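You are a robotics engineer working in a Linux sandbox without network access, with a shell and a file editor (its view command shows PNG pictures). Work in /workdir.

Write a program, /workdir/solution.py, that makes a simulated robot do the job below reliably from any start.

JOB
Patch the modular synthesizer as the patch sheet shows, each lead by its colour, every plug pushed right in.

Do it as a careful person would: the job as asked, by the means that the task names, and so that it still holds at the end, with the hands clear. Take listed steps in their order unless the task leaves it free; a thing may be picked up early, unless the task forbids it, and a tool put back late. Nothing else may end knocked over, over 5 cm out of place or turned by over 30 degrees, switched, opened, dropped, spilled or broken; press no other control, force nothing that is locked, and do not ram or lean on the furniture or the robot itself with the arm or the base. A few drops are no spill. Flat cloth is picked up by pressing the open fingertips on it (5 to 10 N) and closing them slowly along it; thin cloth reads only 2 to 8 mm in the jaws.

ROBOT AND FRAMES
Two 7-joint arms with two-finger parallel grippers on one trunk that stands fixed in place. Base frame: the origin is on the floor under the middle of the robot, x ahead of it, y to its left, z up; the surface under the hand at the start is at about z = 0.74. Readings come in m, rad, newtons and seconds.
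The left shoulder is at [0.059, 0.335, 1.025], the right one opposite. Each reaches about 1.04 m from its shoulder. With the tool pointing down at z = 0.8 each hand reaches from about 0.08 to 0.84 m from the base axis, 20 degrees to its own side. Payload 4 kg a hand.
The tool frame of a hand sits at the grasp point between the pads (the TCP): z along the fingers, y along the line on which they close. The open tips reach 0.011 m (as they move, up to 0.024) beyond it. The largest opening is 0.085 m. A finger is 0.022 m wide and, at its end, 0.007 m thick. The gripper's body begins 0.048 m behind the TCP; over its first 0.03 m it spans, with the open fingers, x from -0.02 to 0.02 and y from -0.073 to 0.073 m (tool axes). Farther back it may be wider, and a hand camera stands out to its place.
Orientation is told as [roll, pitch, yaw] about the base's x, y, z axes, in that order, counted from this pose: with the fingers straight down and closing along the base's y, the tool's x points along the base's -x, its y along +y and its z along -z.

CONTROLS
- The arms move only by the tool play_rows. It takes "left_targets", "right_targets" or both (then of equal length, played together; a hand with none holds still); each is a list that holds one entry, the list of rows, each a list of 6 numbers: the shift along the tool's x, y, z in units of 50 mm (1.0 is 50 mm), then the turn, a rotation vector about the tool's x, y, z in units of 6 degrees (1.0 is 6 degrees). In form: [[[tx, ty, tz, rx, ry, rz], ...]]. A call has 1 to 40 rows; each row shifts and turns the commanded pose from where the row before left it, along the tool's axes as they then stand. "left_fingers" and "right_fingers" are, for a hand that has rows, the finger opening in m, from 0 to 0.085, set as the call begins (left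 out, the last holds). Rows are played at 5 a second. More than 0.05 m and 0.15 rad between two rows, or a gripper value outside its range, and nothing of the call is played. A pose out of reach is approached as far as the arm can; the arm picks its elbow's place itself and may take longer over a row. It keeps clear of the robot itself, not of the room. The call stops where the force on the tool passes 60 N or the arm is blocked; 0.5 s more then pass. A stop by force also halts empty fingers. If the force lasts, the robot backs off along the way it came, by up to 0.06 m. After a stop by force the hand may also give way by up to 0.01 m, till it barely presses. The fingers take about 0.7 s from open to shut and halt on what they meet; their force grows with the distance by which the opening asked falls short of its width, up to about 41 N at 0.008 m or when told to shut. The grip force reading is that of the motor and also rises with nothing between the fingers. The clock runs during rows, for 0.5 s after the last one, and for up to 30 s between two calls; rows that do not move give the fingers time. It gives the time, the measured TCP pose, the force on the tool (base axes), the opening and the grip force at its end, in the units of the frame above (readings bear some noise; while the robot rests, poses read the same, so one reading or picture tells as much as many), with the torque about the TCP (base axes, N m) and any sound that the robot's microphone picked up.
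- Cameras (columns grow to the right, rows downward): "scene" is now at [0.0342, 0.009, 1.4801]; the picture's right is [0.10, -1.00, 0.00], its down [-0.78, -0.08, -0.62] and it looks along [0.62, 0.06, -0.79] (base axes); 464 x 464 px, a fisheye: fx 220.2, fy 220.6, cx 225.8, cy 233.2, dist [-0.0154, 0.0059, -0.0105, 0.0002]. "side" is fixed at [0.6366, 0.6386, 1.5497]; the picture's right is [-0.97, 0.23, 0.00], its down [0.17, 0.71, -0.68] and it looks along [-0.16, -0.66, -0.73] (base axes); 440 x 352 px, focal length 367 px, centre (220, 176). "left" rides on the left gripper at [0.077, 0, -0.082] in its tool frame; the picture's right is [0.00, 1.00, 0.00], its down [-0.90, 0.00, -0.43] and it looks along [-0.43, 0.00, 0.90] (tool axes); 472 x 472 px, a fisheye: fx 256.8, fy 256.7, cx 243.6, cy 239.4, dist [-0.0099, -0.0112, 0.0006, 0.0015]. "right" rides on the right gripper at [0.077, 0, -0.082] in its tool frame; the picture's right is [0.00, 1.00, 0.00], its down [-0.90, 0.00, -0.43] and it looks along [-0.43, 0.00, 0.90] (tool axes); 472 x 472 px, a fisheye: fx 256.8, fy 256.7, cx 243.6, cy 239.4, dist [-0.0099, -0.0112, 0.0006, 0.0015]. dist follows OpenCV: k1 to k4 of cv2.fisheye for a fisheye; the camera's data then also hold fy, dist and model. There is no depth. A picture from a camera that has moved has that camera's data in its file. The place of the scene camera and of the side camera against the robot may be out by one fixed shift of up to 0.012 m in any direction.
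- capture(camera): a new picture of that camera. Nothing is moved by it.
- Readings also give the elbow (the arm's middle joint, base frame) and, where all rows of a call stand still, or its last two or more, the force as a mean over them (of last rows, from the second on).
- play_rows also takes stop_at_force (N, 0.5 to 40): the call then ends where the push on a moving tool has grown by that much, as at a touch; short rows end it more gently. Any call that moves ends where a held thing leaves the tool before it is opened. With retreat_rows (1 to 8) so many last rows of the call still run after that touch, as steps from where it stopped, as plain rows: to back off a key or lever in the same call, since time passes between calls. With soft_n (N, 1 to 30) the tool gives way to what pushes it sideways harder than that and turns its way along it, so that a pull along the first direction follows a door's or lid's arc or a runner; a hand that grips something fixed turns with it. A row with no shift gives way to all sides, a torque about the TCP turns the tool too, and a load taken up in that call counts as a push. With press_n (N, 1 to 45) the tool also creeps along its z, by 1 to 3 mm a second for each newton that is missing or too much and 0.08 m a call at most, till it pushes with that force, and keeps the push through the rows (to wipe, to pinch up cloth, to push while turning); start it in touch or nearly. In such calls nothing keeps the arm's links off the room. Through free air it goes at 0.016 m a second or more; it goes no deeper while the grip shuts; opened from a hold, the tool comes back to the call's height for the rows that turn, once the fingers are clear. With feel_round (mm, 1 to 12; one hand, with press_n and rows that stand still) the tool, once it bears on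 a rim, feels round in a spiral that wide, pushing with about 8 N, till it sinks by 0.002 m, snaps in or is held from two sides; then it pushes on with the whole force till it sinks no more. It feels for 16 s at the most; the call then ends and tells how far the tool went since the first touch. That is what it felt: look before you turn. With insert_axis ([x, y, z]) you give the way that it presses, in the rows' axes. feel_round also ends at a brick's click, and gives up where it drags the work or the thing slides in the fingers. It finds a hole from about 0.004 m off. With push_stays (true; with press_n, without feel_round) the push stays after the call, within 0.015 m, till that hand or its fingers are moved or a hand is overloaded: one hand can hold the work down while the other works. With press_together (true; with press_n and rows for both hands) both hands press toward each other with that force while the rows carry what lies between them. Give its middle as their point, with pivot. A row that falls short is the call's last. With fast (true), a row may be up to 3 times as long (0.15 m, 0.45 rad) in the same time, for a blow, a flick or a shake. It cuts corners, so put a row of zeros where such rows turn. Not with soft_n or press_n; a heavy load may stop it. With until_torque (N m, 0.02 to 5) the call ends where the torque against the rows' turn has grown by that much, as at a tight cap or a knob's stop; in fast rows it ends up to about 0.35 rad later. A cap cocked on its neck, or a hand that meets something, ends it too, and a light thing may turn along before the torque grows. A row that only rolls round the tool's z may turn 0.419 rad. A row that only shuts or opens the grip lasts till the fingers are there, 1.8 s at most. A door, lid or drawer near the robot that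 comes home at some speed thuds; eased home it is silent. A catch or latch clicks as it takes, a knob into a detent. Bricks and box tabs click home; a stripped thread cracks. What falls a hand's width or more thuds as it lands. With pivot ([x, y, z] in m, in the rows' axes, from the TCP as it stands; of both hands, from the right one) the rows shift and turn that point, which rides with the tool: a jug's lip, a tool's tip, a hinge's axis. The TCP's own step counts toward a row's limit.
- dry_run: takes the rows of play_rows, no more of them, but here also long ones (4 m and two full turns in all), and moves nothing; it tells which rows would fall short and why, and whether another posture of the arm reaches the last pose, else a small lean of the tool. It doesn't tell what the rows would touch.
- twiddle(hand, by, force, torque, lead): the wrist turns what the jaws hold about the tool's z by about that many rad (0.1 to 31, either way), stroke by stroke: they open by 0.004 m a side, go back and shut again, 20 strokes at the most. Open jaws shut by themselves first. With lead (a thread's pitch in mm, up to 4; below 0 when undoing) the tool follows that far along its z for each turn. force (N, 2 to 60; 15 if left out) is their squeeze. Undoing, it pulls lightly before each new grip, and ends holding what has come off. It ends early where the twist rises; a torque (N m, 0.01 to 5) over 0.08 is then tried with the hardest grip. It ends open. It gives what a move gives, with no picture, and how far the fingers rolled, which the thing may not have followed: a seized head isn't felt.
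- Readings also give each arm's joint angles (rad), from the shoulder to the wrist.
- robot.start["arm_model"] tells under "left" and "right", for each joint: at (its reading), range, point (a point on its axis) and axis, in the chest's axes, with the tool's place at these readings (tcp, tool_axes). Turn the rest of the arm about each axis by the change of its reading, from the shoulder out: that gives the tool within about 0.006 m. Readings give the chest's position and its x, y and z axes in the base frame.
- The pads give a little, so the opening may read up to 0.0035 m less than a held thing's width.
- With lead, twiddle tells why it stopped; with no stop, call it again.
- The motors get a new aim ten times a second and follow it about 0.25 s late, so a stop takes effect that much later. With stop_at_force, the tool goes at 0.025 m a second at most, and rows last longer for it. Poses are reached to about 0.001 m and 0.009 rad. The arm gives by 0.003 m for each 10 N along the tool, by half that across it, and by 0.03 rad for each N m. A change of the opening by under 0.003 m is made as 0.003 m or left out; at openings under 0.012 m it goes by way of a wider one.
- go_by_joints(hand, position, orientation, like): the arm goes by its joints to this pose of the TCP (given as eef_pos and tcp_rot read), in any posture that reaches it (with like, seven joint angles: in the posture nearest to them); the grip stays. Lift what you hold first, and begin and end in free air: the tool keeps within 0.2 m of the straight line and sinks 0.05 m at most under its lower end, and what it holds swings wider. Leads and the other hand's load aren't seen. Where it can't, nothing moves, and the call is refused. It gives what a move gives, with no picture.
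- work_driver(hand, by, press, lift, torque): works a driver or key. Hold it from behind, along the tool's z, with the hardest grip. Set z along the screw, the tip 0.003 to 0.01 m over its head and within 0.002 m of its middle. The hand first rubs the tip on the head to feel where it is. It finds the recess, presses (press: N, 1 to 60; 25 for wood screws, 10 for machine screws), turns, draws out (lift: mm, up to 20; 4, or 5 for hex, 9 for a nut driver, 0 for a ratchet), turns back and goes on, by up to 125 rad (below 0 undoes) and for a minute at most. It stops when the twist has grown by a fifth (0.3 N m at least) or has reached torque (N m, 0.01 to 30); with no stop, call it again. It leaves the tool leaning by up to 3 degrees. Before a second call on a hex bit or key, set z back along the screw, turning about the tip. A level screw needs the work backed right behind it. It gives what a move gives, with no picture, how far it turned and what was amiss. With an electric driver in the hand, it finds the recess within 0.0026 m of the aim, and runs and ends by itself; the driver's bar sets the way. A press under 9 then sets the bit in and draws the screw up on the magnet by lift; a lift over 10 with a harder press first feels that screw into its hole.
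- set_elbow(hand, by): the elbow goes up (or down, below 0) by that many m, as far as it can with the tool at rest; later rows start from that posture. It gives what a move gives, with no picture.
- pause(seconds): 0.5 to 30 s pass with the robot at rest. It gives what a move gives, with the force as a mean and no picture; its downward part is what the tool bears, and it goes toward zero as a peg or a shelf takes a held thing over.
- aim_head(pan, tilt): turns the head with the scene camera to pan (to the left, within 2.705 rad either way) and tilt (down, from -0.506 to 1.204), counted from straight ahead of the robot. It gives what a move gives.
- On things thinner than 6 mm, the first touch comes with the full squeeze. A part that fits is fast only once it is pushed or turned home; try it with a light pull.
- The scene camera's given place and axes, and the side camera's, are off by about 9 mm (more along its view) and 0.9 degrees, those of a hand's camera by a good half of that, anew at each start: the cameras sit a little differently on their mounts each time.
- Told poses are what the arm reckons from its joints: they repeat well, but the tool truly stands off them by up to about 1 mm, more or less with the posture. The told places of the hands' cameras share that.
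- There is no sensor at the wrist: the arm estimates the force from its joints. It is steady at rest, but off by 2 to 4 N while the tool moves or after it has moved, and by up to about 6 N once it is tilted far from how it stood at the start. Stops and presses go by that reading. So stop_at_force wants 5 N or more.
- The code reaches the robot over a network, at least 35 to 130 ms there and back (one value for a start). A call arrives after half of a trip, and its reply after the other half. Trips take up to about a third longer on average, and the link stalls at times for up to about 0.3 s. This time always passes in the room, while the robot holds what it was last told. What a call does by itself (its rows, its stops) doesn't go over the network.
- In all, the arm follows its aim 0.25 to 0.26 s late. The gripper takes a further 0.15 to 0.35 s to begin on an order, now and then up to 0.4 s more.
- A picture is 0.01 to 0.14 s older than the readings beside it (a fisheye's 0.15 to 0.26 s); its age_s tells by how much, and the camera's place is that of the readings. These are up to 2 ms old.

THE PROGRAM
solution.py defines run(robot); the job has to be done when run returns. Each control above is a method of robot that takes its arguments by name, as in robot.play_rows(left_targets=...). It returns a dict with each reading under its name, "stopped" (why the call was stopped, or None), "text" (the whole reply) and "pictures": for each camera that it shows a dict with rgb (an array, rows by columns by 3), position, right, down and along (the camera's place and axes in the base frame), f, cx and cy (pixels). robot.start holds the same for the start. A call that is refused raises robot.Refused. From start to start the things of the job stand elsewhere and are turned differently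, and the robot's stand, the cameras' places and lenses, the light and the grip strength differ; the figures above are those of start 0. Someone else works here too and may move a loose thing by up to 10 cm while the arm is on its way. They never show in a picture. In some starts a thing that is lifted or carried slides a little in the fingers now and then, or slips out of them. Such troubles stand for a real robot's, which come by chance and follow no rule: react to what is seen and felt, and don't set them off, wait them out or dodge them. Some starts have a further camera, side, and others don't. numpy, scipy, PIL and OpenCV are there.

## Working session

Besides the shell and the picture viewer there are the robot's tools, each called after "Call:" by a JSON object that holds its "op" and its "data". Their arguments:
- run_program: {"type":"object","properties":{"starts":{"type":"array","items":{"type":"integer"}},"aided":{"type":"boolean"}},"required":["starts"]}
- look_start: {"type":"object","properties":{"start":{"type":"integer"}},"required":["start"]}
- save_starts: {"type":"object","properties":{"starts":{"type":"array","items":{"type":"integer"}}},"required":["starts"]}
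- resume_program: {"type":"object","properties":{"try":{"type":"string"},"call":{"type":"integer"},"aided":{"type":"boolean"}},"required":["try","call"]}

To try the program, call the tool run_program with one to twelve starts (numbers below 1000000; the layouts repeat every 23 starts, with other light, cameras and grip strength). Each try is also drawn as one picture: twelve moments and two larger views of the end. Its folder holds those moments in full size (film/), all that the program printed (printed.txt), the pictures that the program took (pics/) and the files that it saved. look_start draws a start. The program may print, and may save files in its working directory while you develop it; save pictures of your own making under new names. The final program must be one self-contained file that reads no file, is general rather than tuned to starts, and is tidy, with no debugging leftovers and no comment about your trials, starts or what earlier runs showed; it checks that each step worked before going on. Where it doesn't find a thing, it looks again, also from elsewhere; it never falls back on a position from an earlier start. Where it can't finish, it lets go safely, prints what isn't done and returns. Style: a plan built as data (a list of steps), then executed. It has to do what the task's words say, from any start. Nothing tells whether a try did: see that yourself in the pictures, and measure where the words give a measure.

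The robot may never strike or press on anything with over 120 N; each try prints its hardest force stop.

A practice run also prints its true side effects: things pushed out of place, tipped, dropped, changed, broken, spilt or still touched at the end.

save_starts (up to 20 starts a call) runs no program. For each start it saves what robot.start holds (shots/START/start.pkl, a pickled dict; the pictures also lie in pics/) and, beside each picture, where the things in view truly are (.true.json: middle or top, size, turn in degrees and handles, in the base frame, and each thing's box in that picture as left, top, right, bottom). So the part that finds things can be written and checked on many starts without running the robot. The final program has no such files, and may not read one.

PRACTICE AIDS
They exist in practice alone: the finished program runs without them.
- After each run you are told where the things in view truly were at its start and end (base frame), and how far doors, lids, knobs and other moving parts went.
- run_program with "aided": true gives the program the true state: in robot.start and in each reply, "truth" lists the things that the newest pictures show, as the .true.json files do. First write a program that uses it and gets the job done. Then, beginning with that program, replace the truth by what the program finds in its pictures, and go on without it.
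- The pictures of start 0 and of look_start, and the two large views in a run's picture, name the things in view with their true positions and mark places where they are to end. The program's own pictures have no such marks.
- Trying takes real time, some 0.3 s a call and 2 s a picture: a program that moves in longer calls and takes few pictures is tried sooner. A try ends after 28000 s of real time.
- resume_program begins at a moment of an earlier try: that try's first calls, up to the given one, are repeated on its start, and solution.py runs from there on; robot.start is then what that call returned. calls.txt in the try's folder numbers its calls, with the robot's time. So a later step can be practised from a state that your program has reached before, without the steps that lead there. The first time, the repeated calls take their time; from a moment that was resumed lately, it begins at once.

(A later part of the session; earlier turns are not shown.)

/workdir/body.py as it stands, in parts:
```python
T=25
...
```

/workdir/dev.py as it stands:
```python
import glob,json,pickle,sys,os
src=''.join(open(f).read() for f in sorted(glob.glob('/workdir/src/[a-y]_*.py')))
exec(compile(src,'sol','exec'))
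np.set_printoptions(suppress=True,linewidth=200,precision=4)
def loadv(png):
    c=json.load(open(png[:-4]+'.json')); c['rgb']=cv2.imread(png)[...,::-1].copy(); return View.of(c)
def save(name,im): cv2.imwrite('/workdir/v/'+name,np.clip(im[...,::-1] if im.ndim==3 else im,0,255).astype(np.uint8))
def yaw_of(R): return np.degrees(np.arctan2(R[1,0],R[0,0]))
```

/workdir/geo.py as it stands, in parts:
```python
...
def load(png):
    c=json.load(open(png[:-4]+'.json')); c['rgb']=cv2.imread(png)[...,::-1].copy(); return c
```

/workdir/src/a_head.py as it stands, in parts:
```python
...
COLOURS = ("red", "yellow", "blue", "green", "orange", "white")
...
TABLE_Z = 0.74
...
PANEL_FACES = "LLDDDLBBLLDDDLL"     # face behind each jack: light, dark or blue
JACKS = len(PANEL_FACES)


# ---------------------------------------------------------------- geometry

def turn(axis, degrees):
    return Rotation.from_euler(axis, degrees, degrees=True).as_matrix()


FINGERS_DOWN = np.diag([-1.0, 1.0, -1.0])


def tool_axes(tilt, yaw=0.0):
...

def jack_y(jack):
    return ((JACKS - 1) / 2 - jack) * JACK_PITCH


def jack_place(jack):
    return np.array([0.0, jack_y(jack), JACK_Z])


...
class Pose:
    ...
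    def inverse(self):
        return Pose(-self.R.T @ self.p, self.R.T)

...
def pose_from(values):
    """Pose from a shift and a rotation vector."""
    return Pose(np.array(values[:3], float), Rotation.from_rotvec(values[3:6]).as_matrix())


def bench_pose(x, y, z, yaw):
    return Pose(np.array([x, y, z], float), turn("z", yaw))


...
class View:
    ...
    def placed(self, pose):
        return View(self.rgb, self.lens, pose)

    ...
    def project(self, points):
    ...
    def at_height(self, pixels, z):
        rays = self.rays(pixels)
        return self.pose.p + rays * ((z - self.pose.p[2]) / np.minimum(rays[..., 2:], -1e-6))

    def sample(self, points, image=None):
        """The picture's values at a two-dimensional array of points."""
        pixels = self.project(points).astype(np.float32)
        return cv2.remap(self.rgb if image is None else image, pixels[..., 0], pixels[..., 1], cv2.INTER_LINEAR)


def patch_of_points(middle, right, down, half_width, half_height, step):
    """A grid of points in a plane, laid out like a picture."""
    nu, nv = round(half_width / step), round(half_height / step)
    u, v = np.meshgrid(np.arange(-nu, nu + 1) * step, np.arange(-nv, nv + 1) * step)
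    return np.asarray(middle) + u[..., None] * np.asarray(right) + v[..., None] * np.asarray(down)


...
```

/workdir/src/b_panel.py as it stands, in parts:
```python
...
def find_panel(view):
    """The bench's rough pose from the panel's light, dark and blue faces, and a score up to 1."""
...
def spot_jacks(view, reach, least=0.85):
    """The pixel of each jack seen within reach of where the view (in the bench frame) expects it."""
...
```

```bash
cd /workdir && cat > src/c_sheet.py <<'E'

def calibrate(views, bench, mount):
    """Fit the bench's pose and the camera's seat on its mount to the jacks seen in views (base frame)."""
    def unpack(x):
        return bench_pose(*x[:3] / 1000, x[3]), pose_from([*x[4:7] / 1000, *np.radians(x[7:])])

    def misses(x, seen):
        bench, mount = unpack(x)
        return np.concatenate([view.placed(view.pose @ mount).project(bench(jack_place(jack))) - pixel
                               for view, jacks in zip(views, seen) for jack, pixel in jacks.items()]
                              + [x[4:7] / 15, x[7:] / 2, [(x[2] - 1000 * TABLE_Z) / 15]])

    x = np.r_[1000 * bench.p, yaw_of(bench.R[:, 0]), 1000 * mount.p, Rotation.from_matrix(mount.R).as_rotvec(True)]
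    for reach in (0.012, 0.006, 0.003):
        seen = [spot_jacks(view.placed(bench.inverse() @ view.pose @ mount), reach) for view in views]
        fit = least_squares(misses, x, args=(seen,), loss="cauchy", f_scale=reach * 150)
        x = fit.x
        bench, mount = unpack(x)
    return bench, mount, [len(jacks) for jacks in seen], np.median(np.abs(fit.fun))


# ---------------------------------------------------------------- reading the sheet

def read_sheet(view):
    """The two jacks of each colour, from the arcs of the sheet's diagram; None if they don't pair up."""
    step, down = 0.0005, -SHEET_UP
    flat = view.sample(patch_of_points(SHEET_FOOT + 0.045 * SHEET_UP, (0, -1, 0), down, 0.29, 0.05, step))
    rows, cols = np.mgrid[-16:17, -16:17]
    dot = cv2.GaussianBlur((np.hypot(rows, cols) > 10).astype(np.float32), (0, 0), 2.5)
    match = cv2.GaussianBlur(cv2.matchTemplate(np.ascontiguousarray(flat.min(-1)), dot, cv2.TM_CCOEFF_NORMED), (0, 0), 1.5)
    best, counts = (0.0,), np.arange(JACKS) - (JACKS - 1) / 2
    middles = np.mgrid[20:len(match) - 20, 470:match.shape[1] - 470].reshape(2, -1, 1)
    for pitch in np.arange(0.028, 0.032, 0.0001) / step:
        for slope in np.arange(-1.0, 1.1, 0.25):
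            rows, cols = middles + np.round([counts * slope, counts * pitch]).astype(int)[:, None]
            score = match[rows, cols].mean(1)
            best = max(best, (score.max(), *rows[score.argmax()] + 16, *cols[score.argmax()] + 16))
    if best[0] < 0.45:
        return None
    ends = {}
    for jack, (row, col) in enumerate(np.reshape(best[1:], (2, JACKS)).T.astype(int)):
        paper = np.median(flat[row - 34:row - 22, col - 28:col + 29].reshape(-1, 3), 0)
        above = flat[row - 16:row - 8, col - 2:col + 3].mean((0, 1)) / paper
        within = flat[row - 6:row - 1, col - 2:col + 3].mean() / paper.mean()
        tint = chroma(150 * above)
        if np.linalg.norm(tint) > 0.3:
            ends.setdefault(max(TINTS, key=lambda c: unit(TINTS[c]) @ tint), []).append(jack)
        elif within > 0.55:
            ends.setdefault("white", []).append(jack)
    return ends if set(ends) == set(COLOURS) and all(len(e) == 2 for e in ends.values()) else None

E
cat > src/d_plugs.py <<'E'

# ---------------------------------------------------------------- finding plugs

def chroma(rgb):
    """Log ratios of red and of blue to green."""
    logs = np.log(np.asarray(rgb) + 4)
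    return logs[..., [0, 2]] - logs[..., 1:2]


def ramp(values, zero, one):
    return np.clip((values - zero) / (one - zero), 0, 1).astype(np.float32)


def colour_maps(rgb):
    """For each lead, how surely each pixel has its colour (0 to 1)."""
    smooth = cv2.GaussianBlur(rgb, (0, 0), 0.6)
    tint, maps = chroma(smooth), {}
    lit = ramp(smooth.max(-1), 12, 22)
    for colour, pure in TINTS.items():
        ground = np.array([0.0, 0.05]) if colour == "blue" else np.array([0.18, -0.25])
        way, away = np.subtract(pure, ground), tint - ground
        along = away @ way / (way @ way)
        aside = np.abs(away @ [way[1], -way[0]]) / (way @ way) / np.maximum(along, 0.01)
        wide = 0.3 if colour in ("orange", "yellow") else 0.55
        maps[colour] = ramp(along, 0.22, 0.62) * ramp(aside, wide + 0.08, wide - 0.08) * lit
    blue = smooth[..., 2]
    around = cv2.medianBlur(blue.astype(np.uint8), 61) + 4.0
    maps["white"] = (ramp(np.log((blue + 4) / around), 0.3, 0.75)
                     * ramp(np.linalg.norm(tint - WHITE_TINT, axis=-1), 0.30, 0.18))
    return maps


@dataclass
class Sight:
    """A view in the bench frame, with the leads' colours and the pixels that tell anything."""
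    view: View
    maps: dict
    clear: np.ndarray

    def evidence(self, colour):
        """The colour's map, and the weight of each pixel: other leads may hide this one."""
        others = np.max([m for c, m in self.maps.items() if c != colour], 0)
        return self.maps[colour], self.clear * (1 - cv2.dilate(others, np.ones((2, 2))) * (1 - self.maps[colour]))


def corners(*spans):
    return np.array([[x, y, z] for x in spans[0] for y in spans[1] for z in spans[2]], float)


def rod(*rings):
    """Points round a rod along x, given as (x, radius) pairs."""
    return np.array([[x, r * np.cos(a), r * np.sin(a)] for x, r in rings for a in np.arange(8) * np.pi / 4])


def bevelled(half, bevel):
    return np.vstack([corners(*[(-h, h) for h in np.array(half) - bevel * (1 - np.eye(3)[k])]) for k in range(3)])


PLUG_PARTS = (bevelled((BODY_HALF, PLUG_HALF, PLUG_HALF), 0.0013),
              rod((-BODY_HALF, 0.0037), (-TAIL, 0.0028)), rod((-TAIL, 0.0018), (-TAIL - 0.007, 0.0018)))


def plug_pose(place, yaw, pitch=0.0, roll=0.0):
    """A plug's frame: the middle of its body, with x along the pin; pitch is nose down."""
    return Pose(np.array(place, float), Rotation.from_euler("xyz", [roll, pitch, yaw], degrees=True).as_matrix())


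def outside_plug(view, pose, pixels):
    """How far each pixel lies outside the outline of a plug, in pixels."""
    distances = []
    for part in PLUG_PARTS:
        points = view.project(pose(part))
        hull = points[cv2.convexHull(points.astype(np.float32), returnPoints=False)[:, 0]]
        normals = unit((np.roll(hull, -1, 0) - hull) @ [[0, -1], [1, 0]])
        distances.append((pixels @ normals.T - (hull * normals).sum(1)).max(1))
    return np.min(distances, 0)


def fit_outline(sights, colour, pose_of, start, prior):
    """Fit a plug's outline to its colour in the sights.  Gives the values fitted and each sight's overlap."""
    x = np.array(start, float)
    for softness, margin in ((1.2, 0.007), (0.6, 0.004)):
        windows = []
        for sight in sights:
            seen, weight = sight.evidence(colour)
            outline = sight.view.project(pose_of(x)(np.vstack(PLUG_PARTS)))
            reach = margin * sight.view.lens["f"][0] / np.linalg.norm(pose_of(x).p - sight.view.pose.p)
            low = np.clip(outline.min(0) - reach, 0, np.array(seen.shape[::-1]) - 2).astype(int)
            high = np.clip(outline.max(0) + reach, low + 1, np.array(seen.shape[::-1]) - 1).astype(int)
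            pixels = np.mgrid[low[0]:high[0] + 1, low[1]:high[1] + 1].reshape(2, -1).T
            pixels = pixels[outside_plug(sight.view, pose_of(x), pixels) < reach]
            windows.append((sight.view, pixels, seen[pixels[:, 1], pixels[:, 0]], weight[pixels[:, 1], pixels[:, 0]]))

        def drawn(x):
            pose = pose_of(x)
            return [0.5 - 0.5 * np.tanh(outside_plug(view, pose, pixels) / (2 * softness)) for view, pixels, _, _ in windows]

        def misses(x):
            return np.concatenate([(d - seen) * weight for d, (_, _, seen, weight) in zip(drawn(x), windows)] + [prior(x)])

        x = least_squares(misses, x, xtol=1e-4, ftol=1e-3, max_nfev=15, x_scale="jac").x
    overlaps = [np.minimum(d, seen) @ weight / (np.maximum(d, seen) @ weight + 1e-6) if d @ weight > 0.5 * d.sum() > 0
                else np.nan for d, (_, _, seen, weight) in zip(drawn(x), windows)]
    return x, np.array(overlaps)


# Probes for a quick comparison: along the plug, across it (both in mm), and whether its colour is due there.
PROBES = np.array([(s, t, 1) for s in (-10, -5, 0, 5, 10) for t in (-3.5, 3.5)]
                  + [(s, 0, 1.5) for s in (-16, -20, -24, -28, -32)]
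                  + [(s, t, -1) for s in (-10, 0, 10) for t in (-10, 10)]
                  + [(s, t, -0.7) for s in (-24, -30) for t in (-7, 7)] + [(s, 0, -1.5) for s in (21, 25, 29)])


def quick_scores(sights, colour, places, axes):
    """How well plugs at these places, with their pins along these axes, agree with the sights."""
    total = 0.0
    for sight in sights:
        seen, weight = sight.evidence(colour)
        across = unit(np.cross(places - sight.view.pose.p, axes))
        points = places[:, None] + (axes[:, None] * PROBES[:, :1] + across[:, None] * PROBES[:, 1:2]) / 1000
        total = total + sight.view.sample(points, cv2.GaussianBlur((seen - 0.35) * weight, (0, 0), 0.8)) @ PROBES[:, 2]
    return total / len(sights) / PROBES[:, 2] .clip(0).sum()


@dataclass
class Plug:
    pose: Pose
    overlap: float


def thick_spots(sight, colour, near, radius):
    """Places on the table where the colour shows thicker than a cable."""
    points = patch_of_points([*near[:2], PLUG_HALF], (0, 1, 0), (1, 0, 0), radius, min(radius, 0.25), 0.001)
    seen, weight = (sight.view.sample(points, m) for m in sight.evidence(colour))
    fill = cv2.GaussianBlur(seen * weight, (0, 0), 4) / (cv2.GaussianBlur(weight, (0, 0), 4) + 0.1)
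    spots = []
    while len(spots) < 6 and fill.max() > 0.45:
        row, col = np.unravel_index(fill.argmax(), fill.shape)
        spots.append(points[row, col])
        cv2.circle(fill, (int(col), int(row)), 16, 0, -1)
    return spots


def fit_plug(sights, colour, spot):
    """The plug that the first sight shows over this spot of the table; one sight alone takes it to lie flat."""
    eye, stereo = sights[0].view.pose.p, len(sights) > 1
    heights = np.arange(PLUG_HALF, 0.11, 0.004) if stereo else [PLUG_HALF]
    pitches = (0, -20, 20, -40, 40, 60, 80) if stereo else (0,)
    guesses = np.array([[*(spot + (eye - spot) * (z - spot[2]) / (eye[2] - spot[2])), yaw, pitch]
                        for z in heights for pitch in pitches for yaw in range(-180, 180, 12)
                        if z >= PLUG_HALF + 0.02 * abs(np.sin(np.radians(pitch))) - 0.005])
    axes = Rotation.from_euler("zy", guesses[:, 3:5] * [-1, -1], degrees=True).as_matrix()[:, 0]
    scores = quick_scores(sights, colour, guesses[:, :3], axes) - 0.3 * guesses[:, 2]
    first = scores.argmax()
    second = np.where(axes @ axes[first] < 0, scores, -1).argmax()

    def pose_of(x):
        return plug_pose(x[:3] / 1000, *x[3:])

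    def prior(x):
        off = np.array([(x[2] - 1000 * PLUG_HALF) / 1.0, x[4] / 3, x[5] / 6])
        return np.sign(off) * np.sqrt(np.log1p(off * off)) if stereo else 10 * off

    found = []
    for k in (first, second):
        if scores[k] > scores[first] - 0.15:
            x, overlaps = fit_outline(sights, colour, pose_of, [*1000 * guesses[k, :3], *guesses[k, 3:], 0], prior)
            found.append(Plug(pose_of(x), np.nan_to_num(overlaps, nan=0.6).min() if np.isfinite(overlaps[0]) else 0.0))
    return max(found, key=lambda plug: plug.overlap)


def find_plugs(sights, colour, near=(-0.15, 0.0), radius=0.5):
    """The loose plugs of a colour, the best seen first."""
    plugs = []
    for plug in sorted((fit_plug(sights, colour, spot) for spot in thick_spots(sights[0], colour, near, radius)),
                       key=lambda plug: -plug.overlap):
        if plug.overlap > 0.55 and all(np.linalg.norm(plug.pose.p - other.pose.p) > 0.011 for other in plugs):
            plugs.append(plug)
    return plugs

E
python - <<'E'
import re
s=open('/workdir/src/a_head.py').read()
s=s.replace('''JACKS = len(PANEL_FACES)
''','''JACKS = len(PANEL_FACES)
PANEL_HALF, PANEL_TOP, CASE_DEPTH = 0.235, 0.140, 0.08
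SHEET_FOOT, SHEET_UP = np.array([0.09, 0.0, 0.15]), np.array([0.362, 0.0, 0.932])

# A plug, from the middle of its square body: the body's front, the pin's tip and the end of the tail.
PLUG_HALF, BODY_HALF, PIN_TIP, TAIL = 0.006, 0.013, 0.028, 0.023

# The leads' colours as log ratios of red and of blue to green.
TINTS = {"red": (1.35, -0.1), "yellow": (0.2, -1.45), "blue": (-0.55, 0.6),
         "green": (-0.9, -0.68), "orange": (0.78, -1.2)}
WHITE_TINT = (0.03, -0.14)
''')
s=s.replace('''def jack_y(jack):''','''def yaw_of(vector):
    return np.degrees(np.arctan2(vector[1], vector[0]))


def unit(vectors):
    return vectors / (np.linalg.norm(vectors, axis=-1, keepdims=True) + 1e-12)


def jack_y(jack):''')
open('/workdir/src/a_head.py','w').write(s)
d=open('/workdir/dev.py').read().replace("def yaw_of(R): return np.degrees(np.arctan2(R[1,0],R[0,0]))\n","")
open('/workdir/dev.py','w').write(d)
E
cat > src/e_hand.py <<'E'

# ---------------------------------------------------------------- the hand's shape and what it must not touch

def hand_boxes(opening):
    """Boxes round the gripper and the wrist in the tool frame, as spans along x, y and z."""
    w, tip = opening / 2, FINGER_TIP - 0.0125 * (opening / 0.085) ** 2.5
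    side = [((-0.011, 0.011), (w, w + 0.0075), (tip - 0.04, tip)),
            ((-0.011, 0.011), (w, w + 0.014), (tip - 0.04, tip - 0.005)),
            ((-0.02, 0.02), (w, w + 0.024), (tip - 0.05, tip - 0.036)),
            ((-0.02, 0.02), (0.0, 0.046 + 0.6 * w), (-0.05, tip - 0.048))]
    return np.array(side + [(x, (-y[1], -y[0]), z) for x, y, z in side] + [
        ((-0.022, 0.022), (-0.07, 0.07), (-0.1, -0.045)), ((-0.042, 0.042), (-0.042, 0.042), (-0.35, -0.08)),
        ((-0.06, 0.0), (-0.03, 0.03), (-0.127, -0.081)), ((0.04, 0.102), (-0.025, 0.025), (-0.122, -0.078)),
        ((0.0, 0.082), (-0.062, 0.062), (-0.192, -0.138))])


def fill_outline(mask, view, points, margin=2):
    hull = cv2.convexHull(np.round(view.project(points)).astype(np.int32))
    cv2.fillConvexPoly(mask, hull, 0)
    cv2.polylines(mask, [hull], True, 0, 2 * margin + 1)


def sight_of(view, tool, opening):
    """A hand camera's sight of the table: the fingers, the case and the rim of the lens tell nothing."""
    rows, cols = np.indices(view.rgb.shape[:2])
    pixels = np.stack([cols, rows], -1)
    x, y, _ = np.moveaxis(view.at_height(pixels, PLUG_HALF), -1, 0)
    clear = (((x < -0.001) | (np.abs(y) > PANEL_HALF + 0.01)) & (x < 0.08) & (x > -0.42)
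             & (np.linalg.norm((pixels - view.lens["c"]) / view.lens["f"], axis=-1) < 1.0)).astype(np.float32)
    for box in hand_boxes(opening)[:9]:
        fill_outline(clear, view, tool(corners(*box)))
    return Sight(view, colour_maps(view.rgb), clear)

E
sed -i 's/^WHITE_TINT = (0.03, -0.14)$/WHITE_TINT = (0.03, -0.14)\n\nFINGER_TIP = 0.0235                 # how far the nearly shut fingers reach past the TCP/' src/a_head.py
cat > t7.py <<'E'
from dev import *
import time
CAM=Pose(np.array([0.077,0,-0.082]),np.array([[0,1,0],[-0.9026,0,-0.4305],[-0.4305,0,0.9026]]).T)
vs=[loadv(f'runs/003_start0/pics/{n}_left.png') for n in ['000']]+[loadv(f'runs/004_start0/pics/{n}_left.png') for n in ['011','014','016','019','021','024','027','029','031']]+[loadv('runs/007_start0/pics/042_left.png')]
t=time.time(); B,M,n,e=calibrate(vs,find_panel(vs[0])[0],pose_from(np.zeros(6))); print(B.p,yaw_of(B.R[:,0]),M.p,Rotation.from_matrix(M.R).as_rotvec(True),n,e,time.time()-t)
def inb(f): v=loadv(f); return v.placed(B.inverse()@v.pose@M),B.inverse()@v.pose@CAM.inverse()
t=time.time(); print(read_sheet(inb('runs/003_start0/pics/019_left.png')[0]),time.time()-t)
PAL={'red':(255,0,0),'yellow':(255,255,0),'blue':(0,80,255),'green':(0,255,0),'orange':(255,128,0),'white':(255,255,255)}
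def paint(s): return np.clip(sum(s.maps[c][...,None]*np.array(PAL[c]) for c in PAL),0,255)*(0.4+0.6*s.clear[...,None])+40*(1-s.clear[...,None])
S=[sight_of(*inb(f'runs/007_start0/pics/{n}_left.png'),o) for n,o in [('006',.024),('036',.02),('042',.024),('056',.02),('061',.024),('070',.012)]]
save('a.png',np.vstack([np.hstack([paint(s) for s in S[:3]]),np.hstack([paint(s) for s in S[3:]])]))
def show(p): a=p.pose.R[:,0]; return f"{B(p.pose([0.0025,0,0])).round(4)} yaw {yaw_of(a):.1f} pitch {np.degrees(-np.arcsin(a[2])):.1f} ov {p.overlap:.2f}"
for name,ss in [('006',S[:1]),('061+056',[S[4],S[3]]),('042+036',[S[2],S[1]])]:
    for c in COLOURS:
        t=time.time(); P=find_plugs(ss,c); print(name,c,' | '.join(map(show,P)),round(time.time()-t,1))
for t in json.load(open('shots/0/pics/000_left.true.json'))['things']:
    if 'plug' in t['name']: print(t['name'],t['centre'],t['yaw']+90)
E
python t7.py
```

```text
[0.7021 0.0226 0.7403] 0.1733355058648769 [ 0.0039  0.0004 -0.0016] [-0.3189  0.7095 -0.3467] [11, 15, 15, 15, 9, 9, 9, 10, 10, 10, 0] 0.10566154209939782 1.0252726078033447
{'red': [0, 2], 'yellow': [1, 8], 'blue': [4, 6], 'green': [7, 10], 'orange': [9, 11], 'white': [12, 13]} 0.7690944671630859
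006 red [0.5788 0.0981 0.7464] yaw -11.0 pitch -0.3 ov 0.86 | [0.5688 0.0454 0.7463] yaw -13.2 pitch -0.2 ov 0.82 0.5
006 yellow  0.1
006 blue [ 0.6725 -0.0875  0.7463] yaw -14.5 pitch -0.0 ov 0.77 0.3
006 green [0.6384 0.1553 0.7463] yaw 6.3 pitch -0.2 ov 0.82 | [0.6324 0.2099 0.7463] yaw 7.3 pitch -0.1 ov 0.80 0.3
006 orange [ 0.6874 -0.3011  0.7463] yaw -96.8 pitch -0.0 ov 0.65 0.3
006 white [ 0.759  -0.2413  0.7463] yaw -45.0 pitch -0.0 ov 0.80 | [0.6621 0.0834 0.7463] yaw 16.2 pitch -0.1 ov 0.79 0.3
061+056 red [0.579  0.081  0.7661] yaw 97.1 pitch -45.1 ov 0.78 1.5
061+056 yellow [0.5386 0.2825 0.7507] yaw -142.6 pitch -31.5 ov 0.60 0.5
061+056 blue [ 0.6622 -0.0302  0.7463] yaw -8.3 pitch 0.7 ov 0.79 | [ 0.6679 -0.0825  0.7475] yaw 19.1 pitch -22.0 ov 0.75 1.0
061+056 green [0.6315 0.2091 0.747 ] yaw 6.0 pitch -3.5 ov 0.82 | [0.6377 0.1551 0.7465] yaw 6.7 pitch -9.1 ov 0.81 1.3
061+056 orange  0.1
061+056 white [0.6603 0.0833 0.7468] yaw 16.5 pitch -1.7 ov 0.82 | [0.6614 0.0286 0.7476] yaw 13.9 pitch -0.7 ov 0.77 1.3
042+036 red [0.5784 0.0751 0.7636] yaw 90.8 pitch -46.3 ov 0.56 1.3
042+036 yellow  0.1
042+036 blue [ 0.6593 -0.0717  0.7555] yaw 147.7 pitch -15.3 ov 0.65 | [ 0.6532 -0.0226  0.7545] yaw 150.3 pitch -16.4 ov 0.63 | [ 0.6702 -0.0845  0.7488] yaw -34.0 pitch 13.8 ov 0.62 0.8
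042+036 green [0.6321 0.2078 0.7411] yaw 7.5 pitch 0.3 ov 0.79 | [0.6381 0.1516 0.7391] yaw 6.5 pitch 2.2 ov 0.74 0.9
042+036 orange [ 0.6921 -0.2838  0.747 ] yaw 55.1 pitch -17.4 ov 0.60 0.2
042+036 white [0.6594 0.0729 0.7372] yaw 24.3 pitch -19.4 ov 0.64 | [ 0.6855 -0.1517  0.8127] yaw 19.0 pitch -19.4 ov 0.60 | [ 0.6529 -0.4347  0.7464] yaw 155.1 pitch 0.3 ov 0.60 1.1
yellow patch plug [0.546, 0.339, 0.746] -4.0
yellow patch plug [0.541, 0.285, 0.746] -4.0
green patch plug [0.632, 0.206, 0.746] 6.0
green patch plug [0.638, 0.153, 0.746] 6.0
red patch plug [0.579, 0.095, 0.746] -11.0
red patch plug [0.568, 0.043, 0.746] -13.0
white patch plug [0.659, 0.082, 0.746] 16.0
white patch plug [0.661, 0.028, 0.746] 17.0
blue patch plug [0.661, -0.032, 0.746] -6.0
blue patch plug [0.668, -0.085, 0.746] -7.0
```

View /workdir/v/a.png

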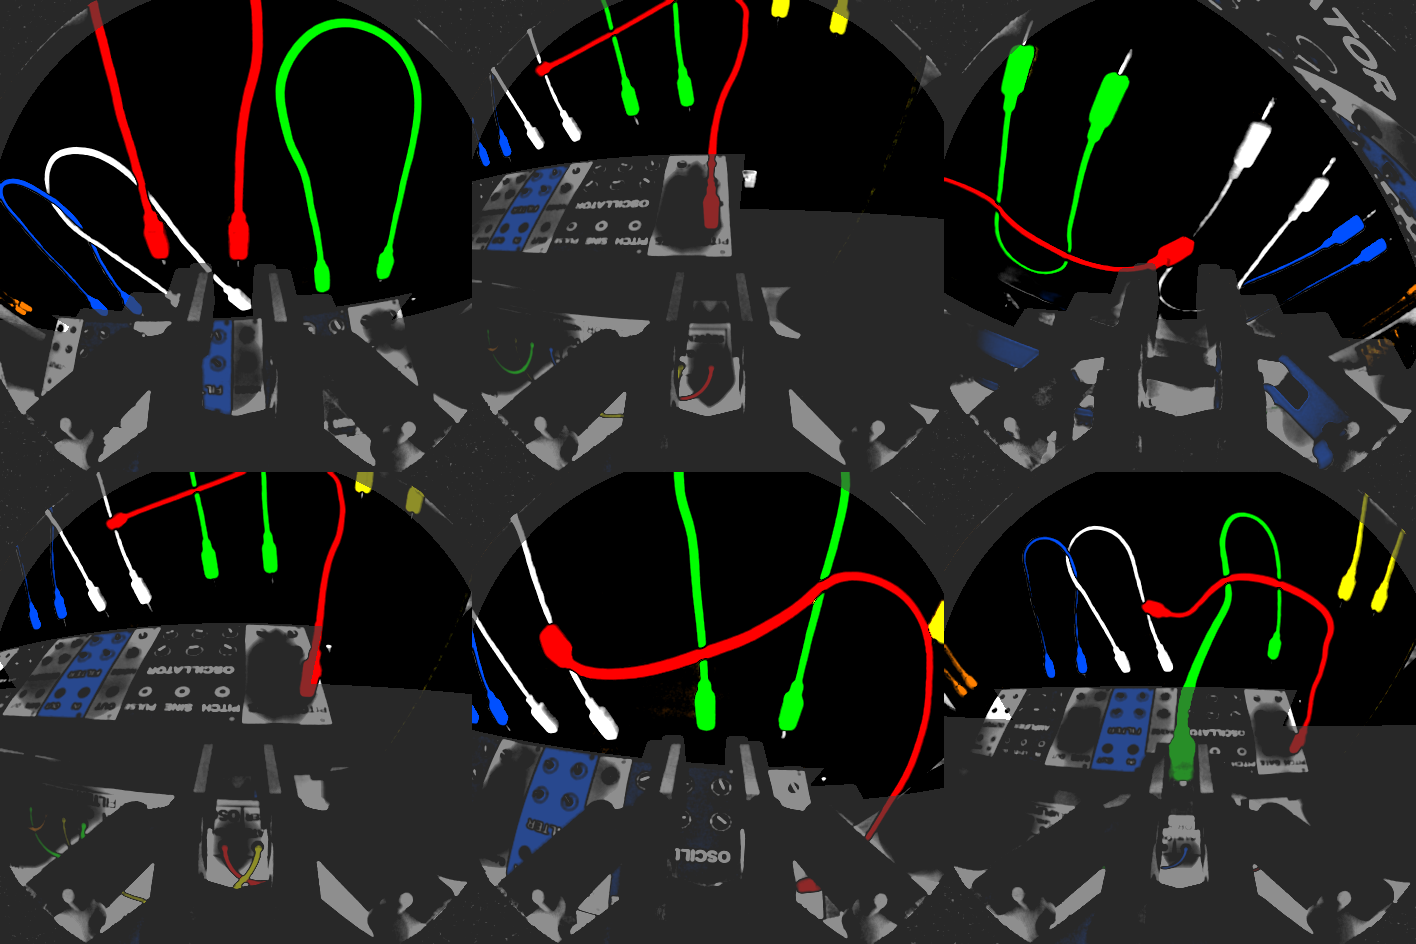

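```bash
cd /workdir && cut -c1-330 runs/009_start0/printed.txt; head -30 runs/009_start0/calls.txt | cut -c1-200; python - <<'E'
import pickle
d=pickle.load(open('/workdir/shots/0/start.pkl','rb'))
print(d.keys()); print(d['arm_model']['left']['range']); print(d['arm_model']['left']['point'])
E
```

```text
move left [0.5664 0.0972 0.7662] err [-0.9 -0.1 -0.7] [0.2 0.1 0.1] F [-1.4, 0.2, -0.7] w 0.024 0.0 None t 21.4 {}
move left [0.5666 0.097  0.7665] err [-0.7 -0.3 -0.4] [0.2 0.1 0.1] F [-2.0, 2.5, -0.8] w 0.0121 41.1 None t 23.4 {}
move left [0.648  0.11   0.8692] err [-0.1  0.  -0.7] [0.3 0.3 0.2] F [-3.9, -0.5, -0.6] w 0.0121 40.8 None t 26.4 {}
(0, 0, 0, 0) in [14.4  0.  -1.1] [-19.5, 4.0, 2.6] snap 
   out stopped in row 4 (left hand): the force on the tool changed by as much as was asked; the commanded p [-1.9, 0.2, -1.6] [14.   0.3 -1.4]
(0.002, 0, 0, 0) in [14.6 -1.6 -1. ] [-21.5, 2.3, 1.9] snap 
   out stopped in row 4 (left hand): the force on the tool changed by as much as was asked; the commanded p [-2.9, -2.0, -3.1] [14.2 -1.5 -1.4]
(-0.002, 0, 0, 0) in [ 0.3 -1.7 -0.6] [-6.2, 0.8, -1.5] None stopped in row 7 (left hand): the force on the tool changed 
(0, 0.002, 0, 0) in [ 0.1 -1.2  0.3] [-3.8, -1.4, 0.1] None stopped in row 7 (left hand): the force on the tool changed 
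(0, -0.002, 0, 0) in [14.4  0.1  0.6] [-20.8, 4.3, 4.2] snap 
   out stopped in row 5 (left hand): the force on the tool changed by as much as was asked; the commanded p [-4.3, 0.4, -0.9] [13.2  0.2  0.2]
(0.003, 0, 0, 0) in [14.7 -2.9 -1. ] [-19.3, -0.3, 1.2] snap 
   out stopped in row 4 (left hand): the force on the tool changed by as much as was asked; the commanded p [-2.9, -2.3, -2.3] [14.3 -2.7 -1.4]
(0, -0.003, 0, 0) in [ 1.  -0.1  0.7] [-2.1, 0.8, 0.5] None stopped in row 7 (left hand): the force on the tool changed 
(0, 0.003, 0, 0) in [ 0.4 -0.9 -0.8] [-5.2, 0.9, -1.0] None stopped in row 8 (left hand): the force on the tool changed 
red [0.649, 0.11, 0.852] yaw 0 tilt 0 | [0.583, 0.017, 0.748] yaw -60 tilt 0
(0, 0, 6, 0) in [ 6.4 -0.1 -1.6] [-3.8, 2.2, -1.2] None stopped in row 10 (left hand): the force on the tool changed
   out stopped in row 3 (left hand): the force on the tool changed by as much as was asked; the commanded p [-7.7, 0.5, -0.1] [ 3.5 -0.1 -1.6]
(0, 0, -6, 0) in [ 7.4  0.3 -1.1] [-3.6, 0.0, -1.9] None stopped in row 9 (left hand): the force on the tool changed 
   out stopped in row 2 (left hand): the force on the tool changed by as much as was asked; the commanded p [-1.9, 1.3, -1.7] [ 7.3  0.3 -1.3]
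(0, 0, 0, 6) in [ 7.3  0.6 -0.8] [-3.3, 2.0, -1.4] None stopped in row 10 (left hand): the force on the tool changed
   out stopped in row 2 (left hand): the force on the tool changed by as much as was asked; the commanded p [-6.8, 1.3, -1.8] [ 4.   0.5 -0.6]
(0, 0, 12, 0) in [ 3.3 -0.2 -1. ] [-3.8, 1.6, -1.7] None stopped in row 8 (left hand): the force on the tool changed 
red [0.654, 0.111, 0.853] yaw 0 tilt 13 | [0.583, 0.017, 0.748] yaw -60 tilt 0
904]
stopped in row 4 (left hand): it sank and bears again, or is held from two sides; the commanded pose is now the measured one 118.3
(0.004, 0, 0, 0) in [10.5 -3.5 -0.1] [-2.3, 2.0, -4.3] None stopped in row 4 (left hand): it sank and bears again, or is
904]
heard: snap
stopped in row 4 (left hand): it sank and bears again, or is held from two sides; the commanded pose is now the measured one 130.0
(0, -0.004, 0, 0) in [14.7  0.3  4.4] [-3.9, 0.0, -2.4] snap stopped in row 4 (left hand): it sank and bears again, or is
   out stopped in row 2 (left hand): the force on the tool changed by as much as was asked; the commanded p [-1.0, 0.3, -1.1] [14.   0.5  4.4]
904]
stopped in row 4 (left hand): it sank and bears again, or is held from two sides; the commanded pose is now the measured one 137.9
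(0, 0, 0, 0) in [12.6 -0.1 -0.3] [0.5, -2.2, -1.8] None stopped in row 4 (left hand): it sank and bears again, or is
   out stopped in row 3 (left hand): the force on the tool changed by as much as was asked; the commanded p [-4.3, 1.2, -0.2] [ 8.1 -0.1 -0.1]
red [0.663, 0.111, 0.849] yaw 0 tilt 2 | [0.583, 0.017, 0.748] yaw -60 tilt 0
1 3.0 s play_rows
2 16.4 s go_by_joints
3 18.4 s play_rows
4 19.9 s play_rows
5 20.0 s capture
6 21.4 s play_rows
7 21.4 s capture
8 23.4 s play_rows
9 24.7 s play_rows
10 26.4 s play_rows
11 27.4 s play_rows
12 30.4 s play_rows
13 31.3 s play_rows
14 32.7 s play_rows
15 33.9 s play_rows
16 34.8 s play_rows
17 37.8 s play_rows
18 38.7 s play_rows
19 40.1 s play_rows
20 41.3 s play_rows
21 42.2 s play_rows
22 44.3 s play_rows
23 45.2 s play_rows
24 47.6 s play_rows
25 48.3 s play_rows
26 49.5 s play_rows
27 51.4 s play_rows
28 52.4 s play_rows
29 54.7 s play_rows
30 55.5 s play_rows
dict_keys(['stopped', 'text', 'time_s', 'left_eef_pos', 'left_tcp_rot', 'left_wrist_force', 'left_wrist_torque', 'left_gripper_width', 'left_finger_force', 'left_joint angles', 'left_elbow', 'right_eef_pos', 'right_tcp_rot', 'right_wrist_force', 'right_wrist_torque', 'right_gripper_width', 'right_finger_force', 'right_joint angles', 'right_elbow', 'chest position', 'chest axes', 'head pan, tilt', 'pictures', 'arm_model'])
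[[-3.05433, 3.05433], [-2.19911, 2.19911], [-3.05433, 3.05433], [0.03491, 2.53073], [-3.05433, 3.05433], [-2.04204, 2.04204], [-3.05433, 3.05433]]
[[0.06, 0.33, -0.1284], [0.059, 0.3353, 0.0], [0.1071, 0.3504, 0.2043], [0.1531, 0.3539, 0.4097], [0.3289, 0.2419, 0.4136], [0.4198, 0.1875, 0.4151], [0.4198, 0.1873, 0.2476]]
```

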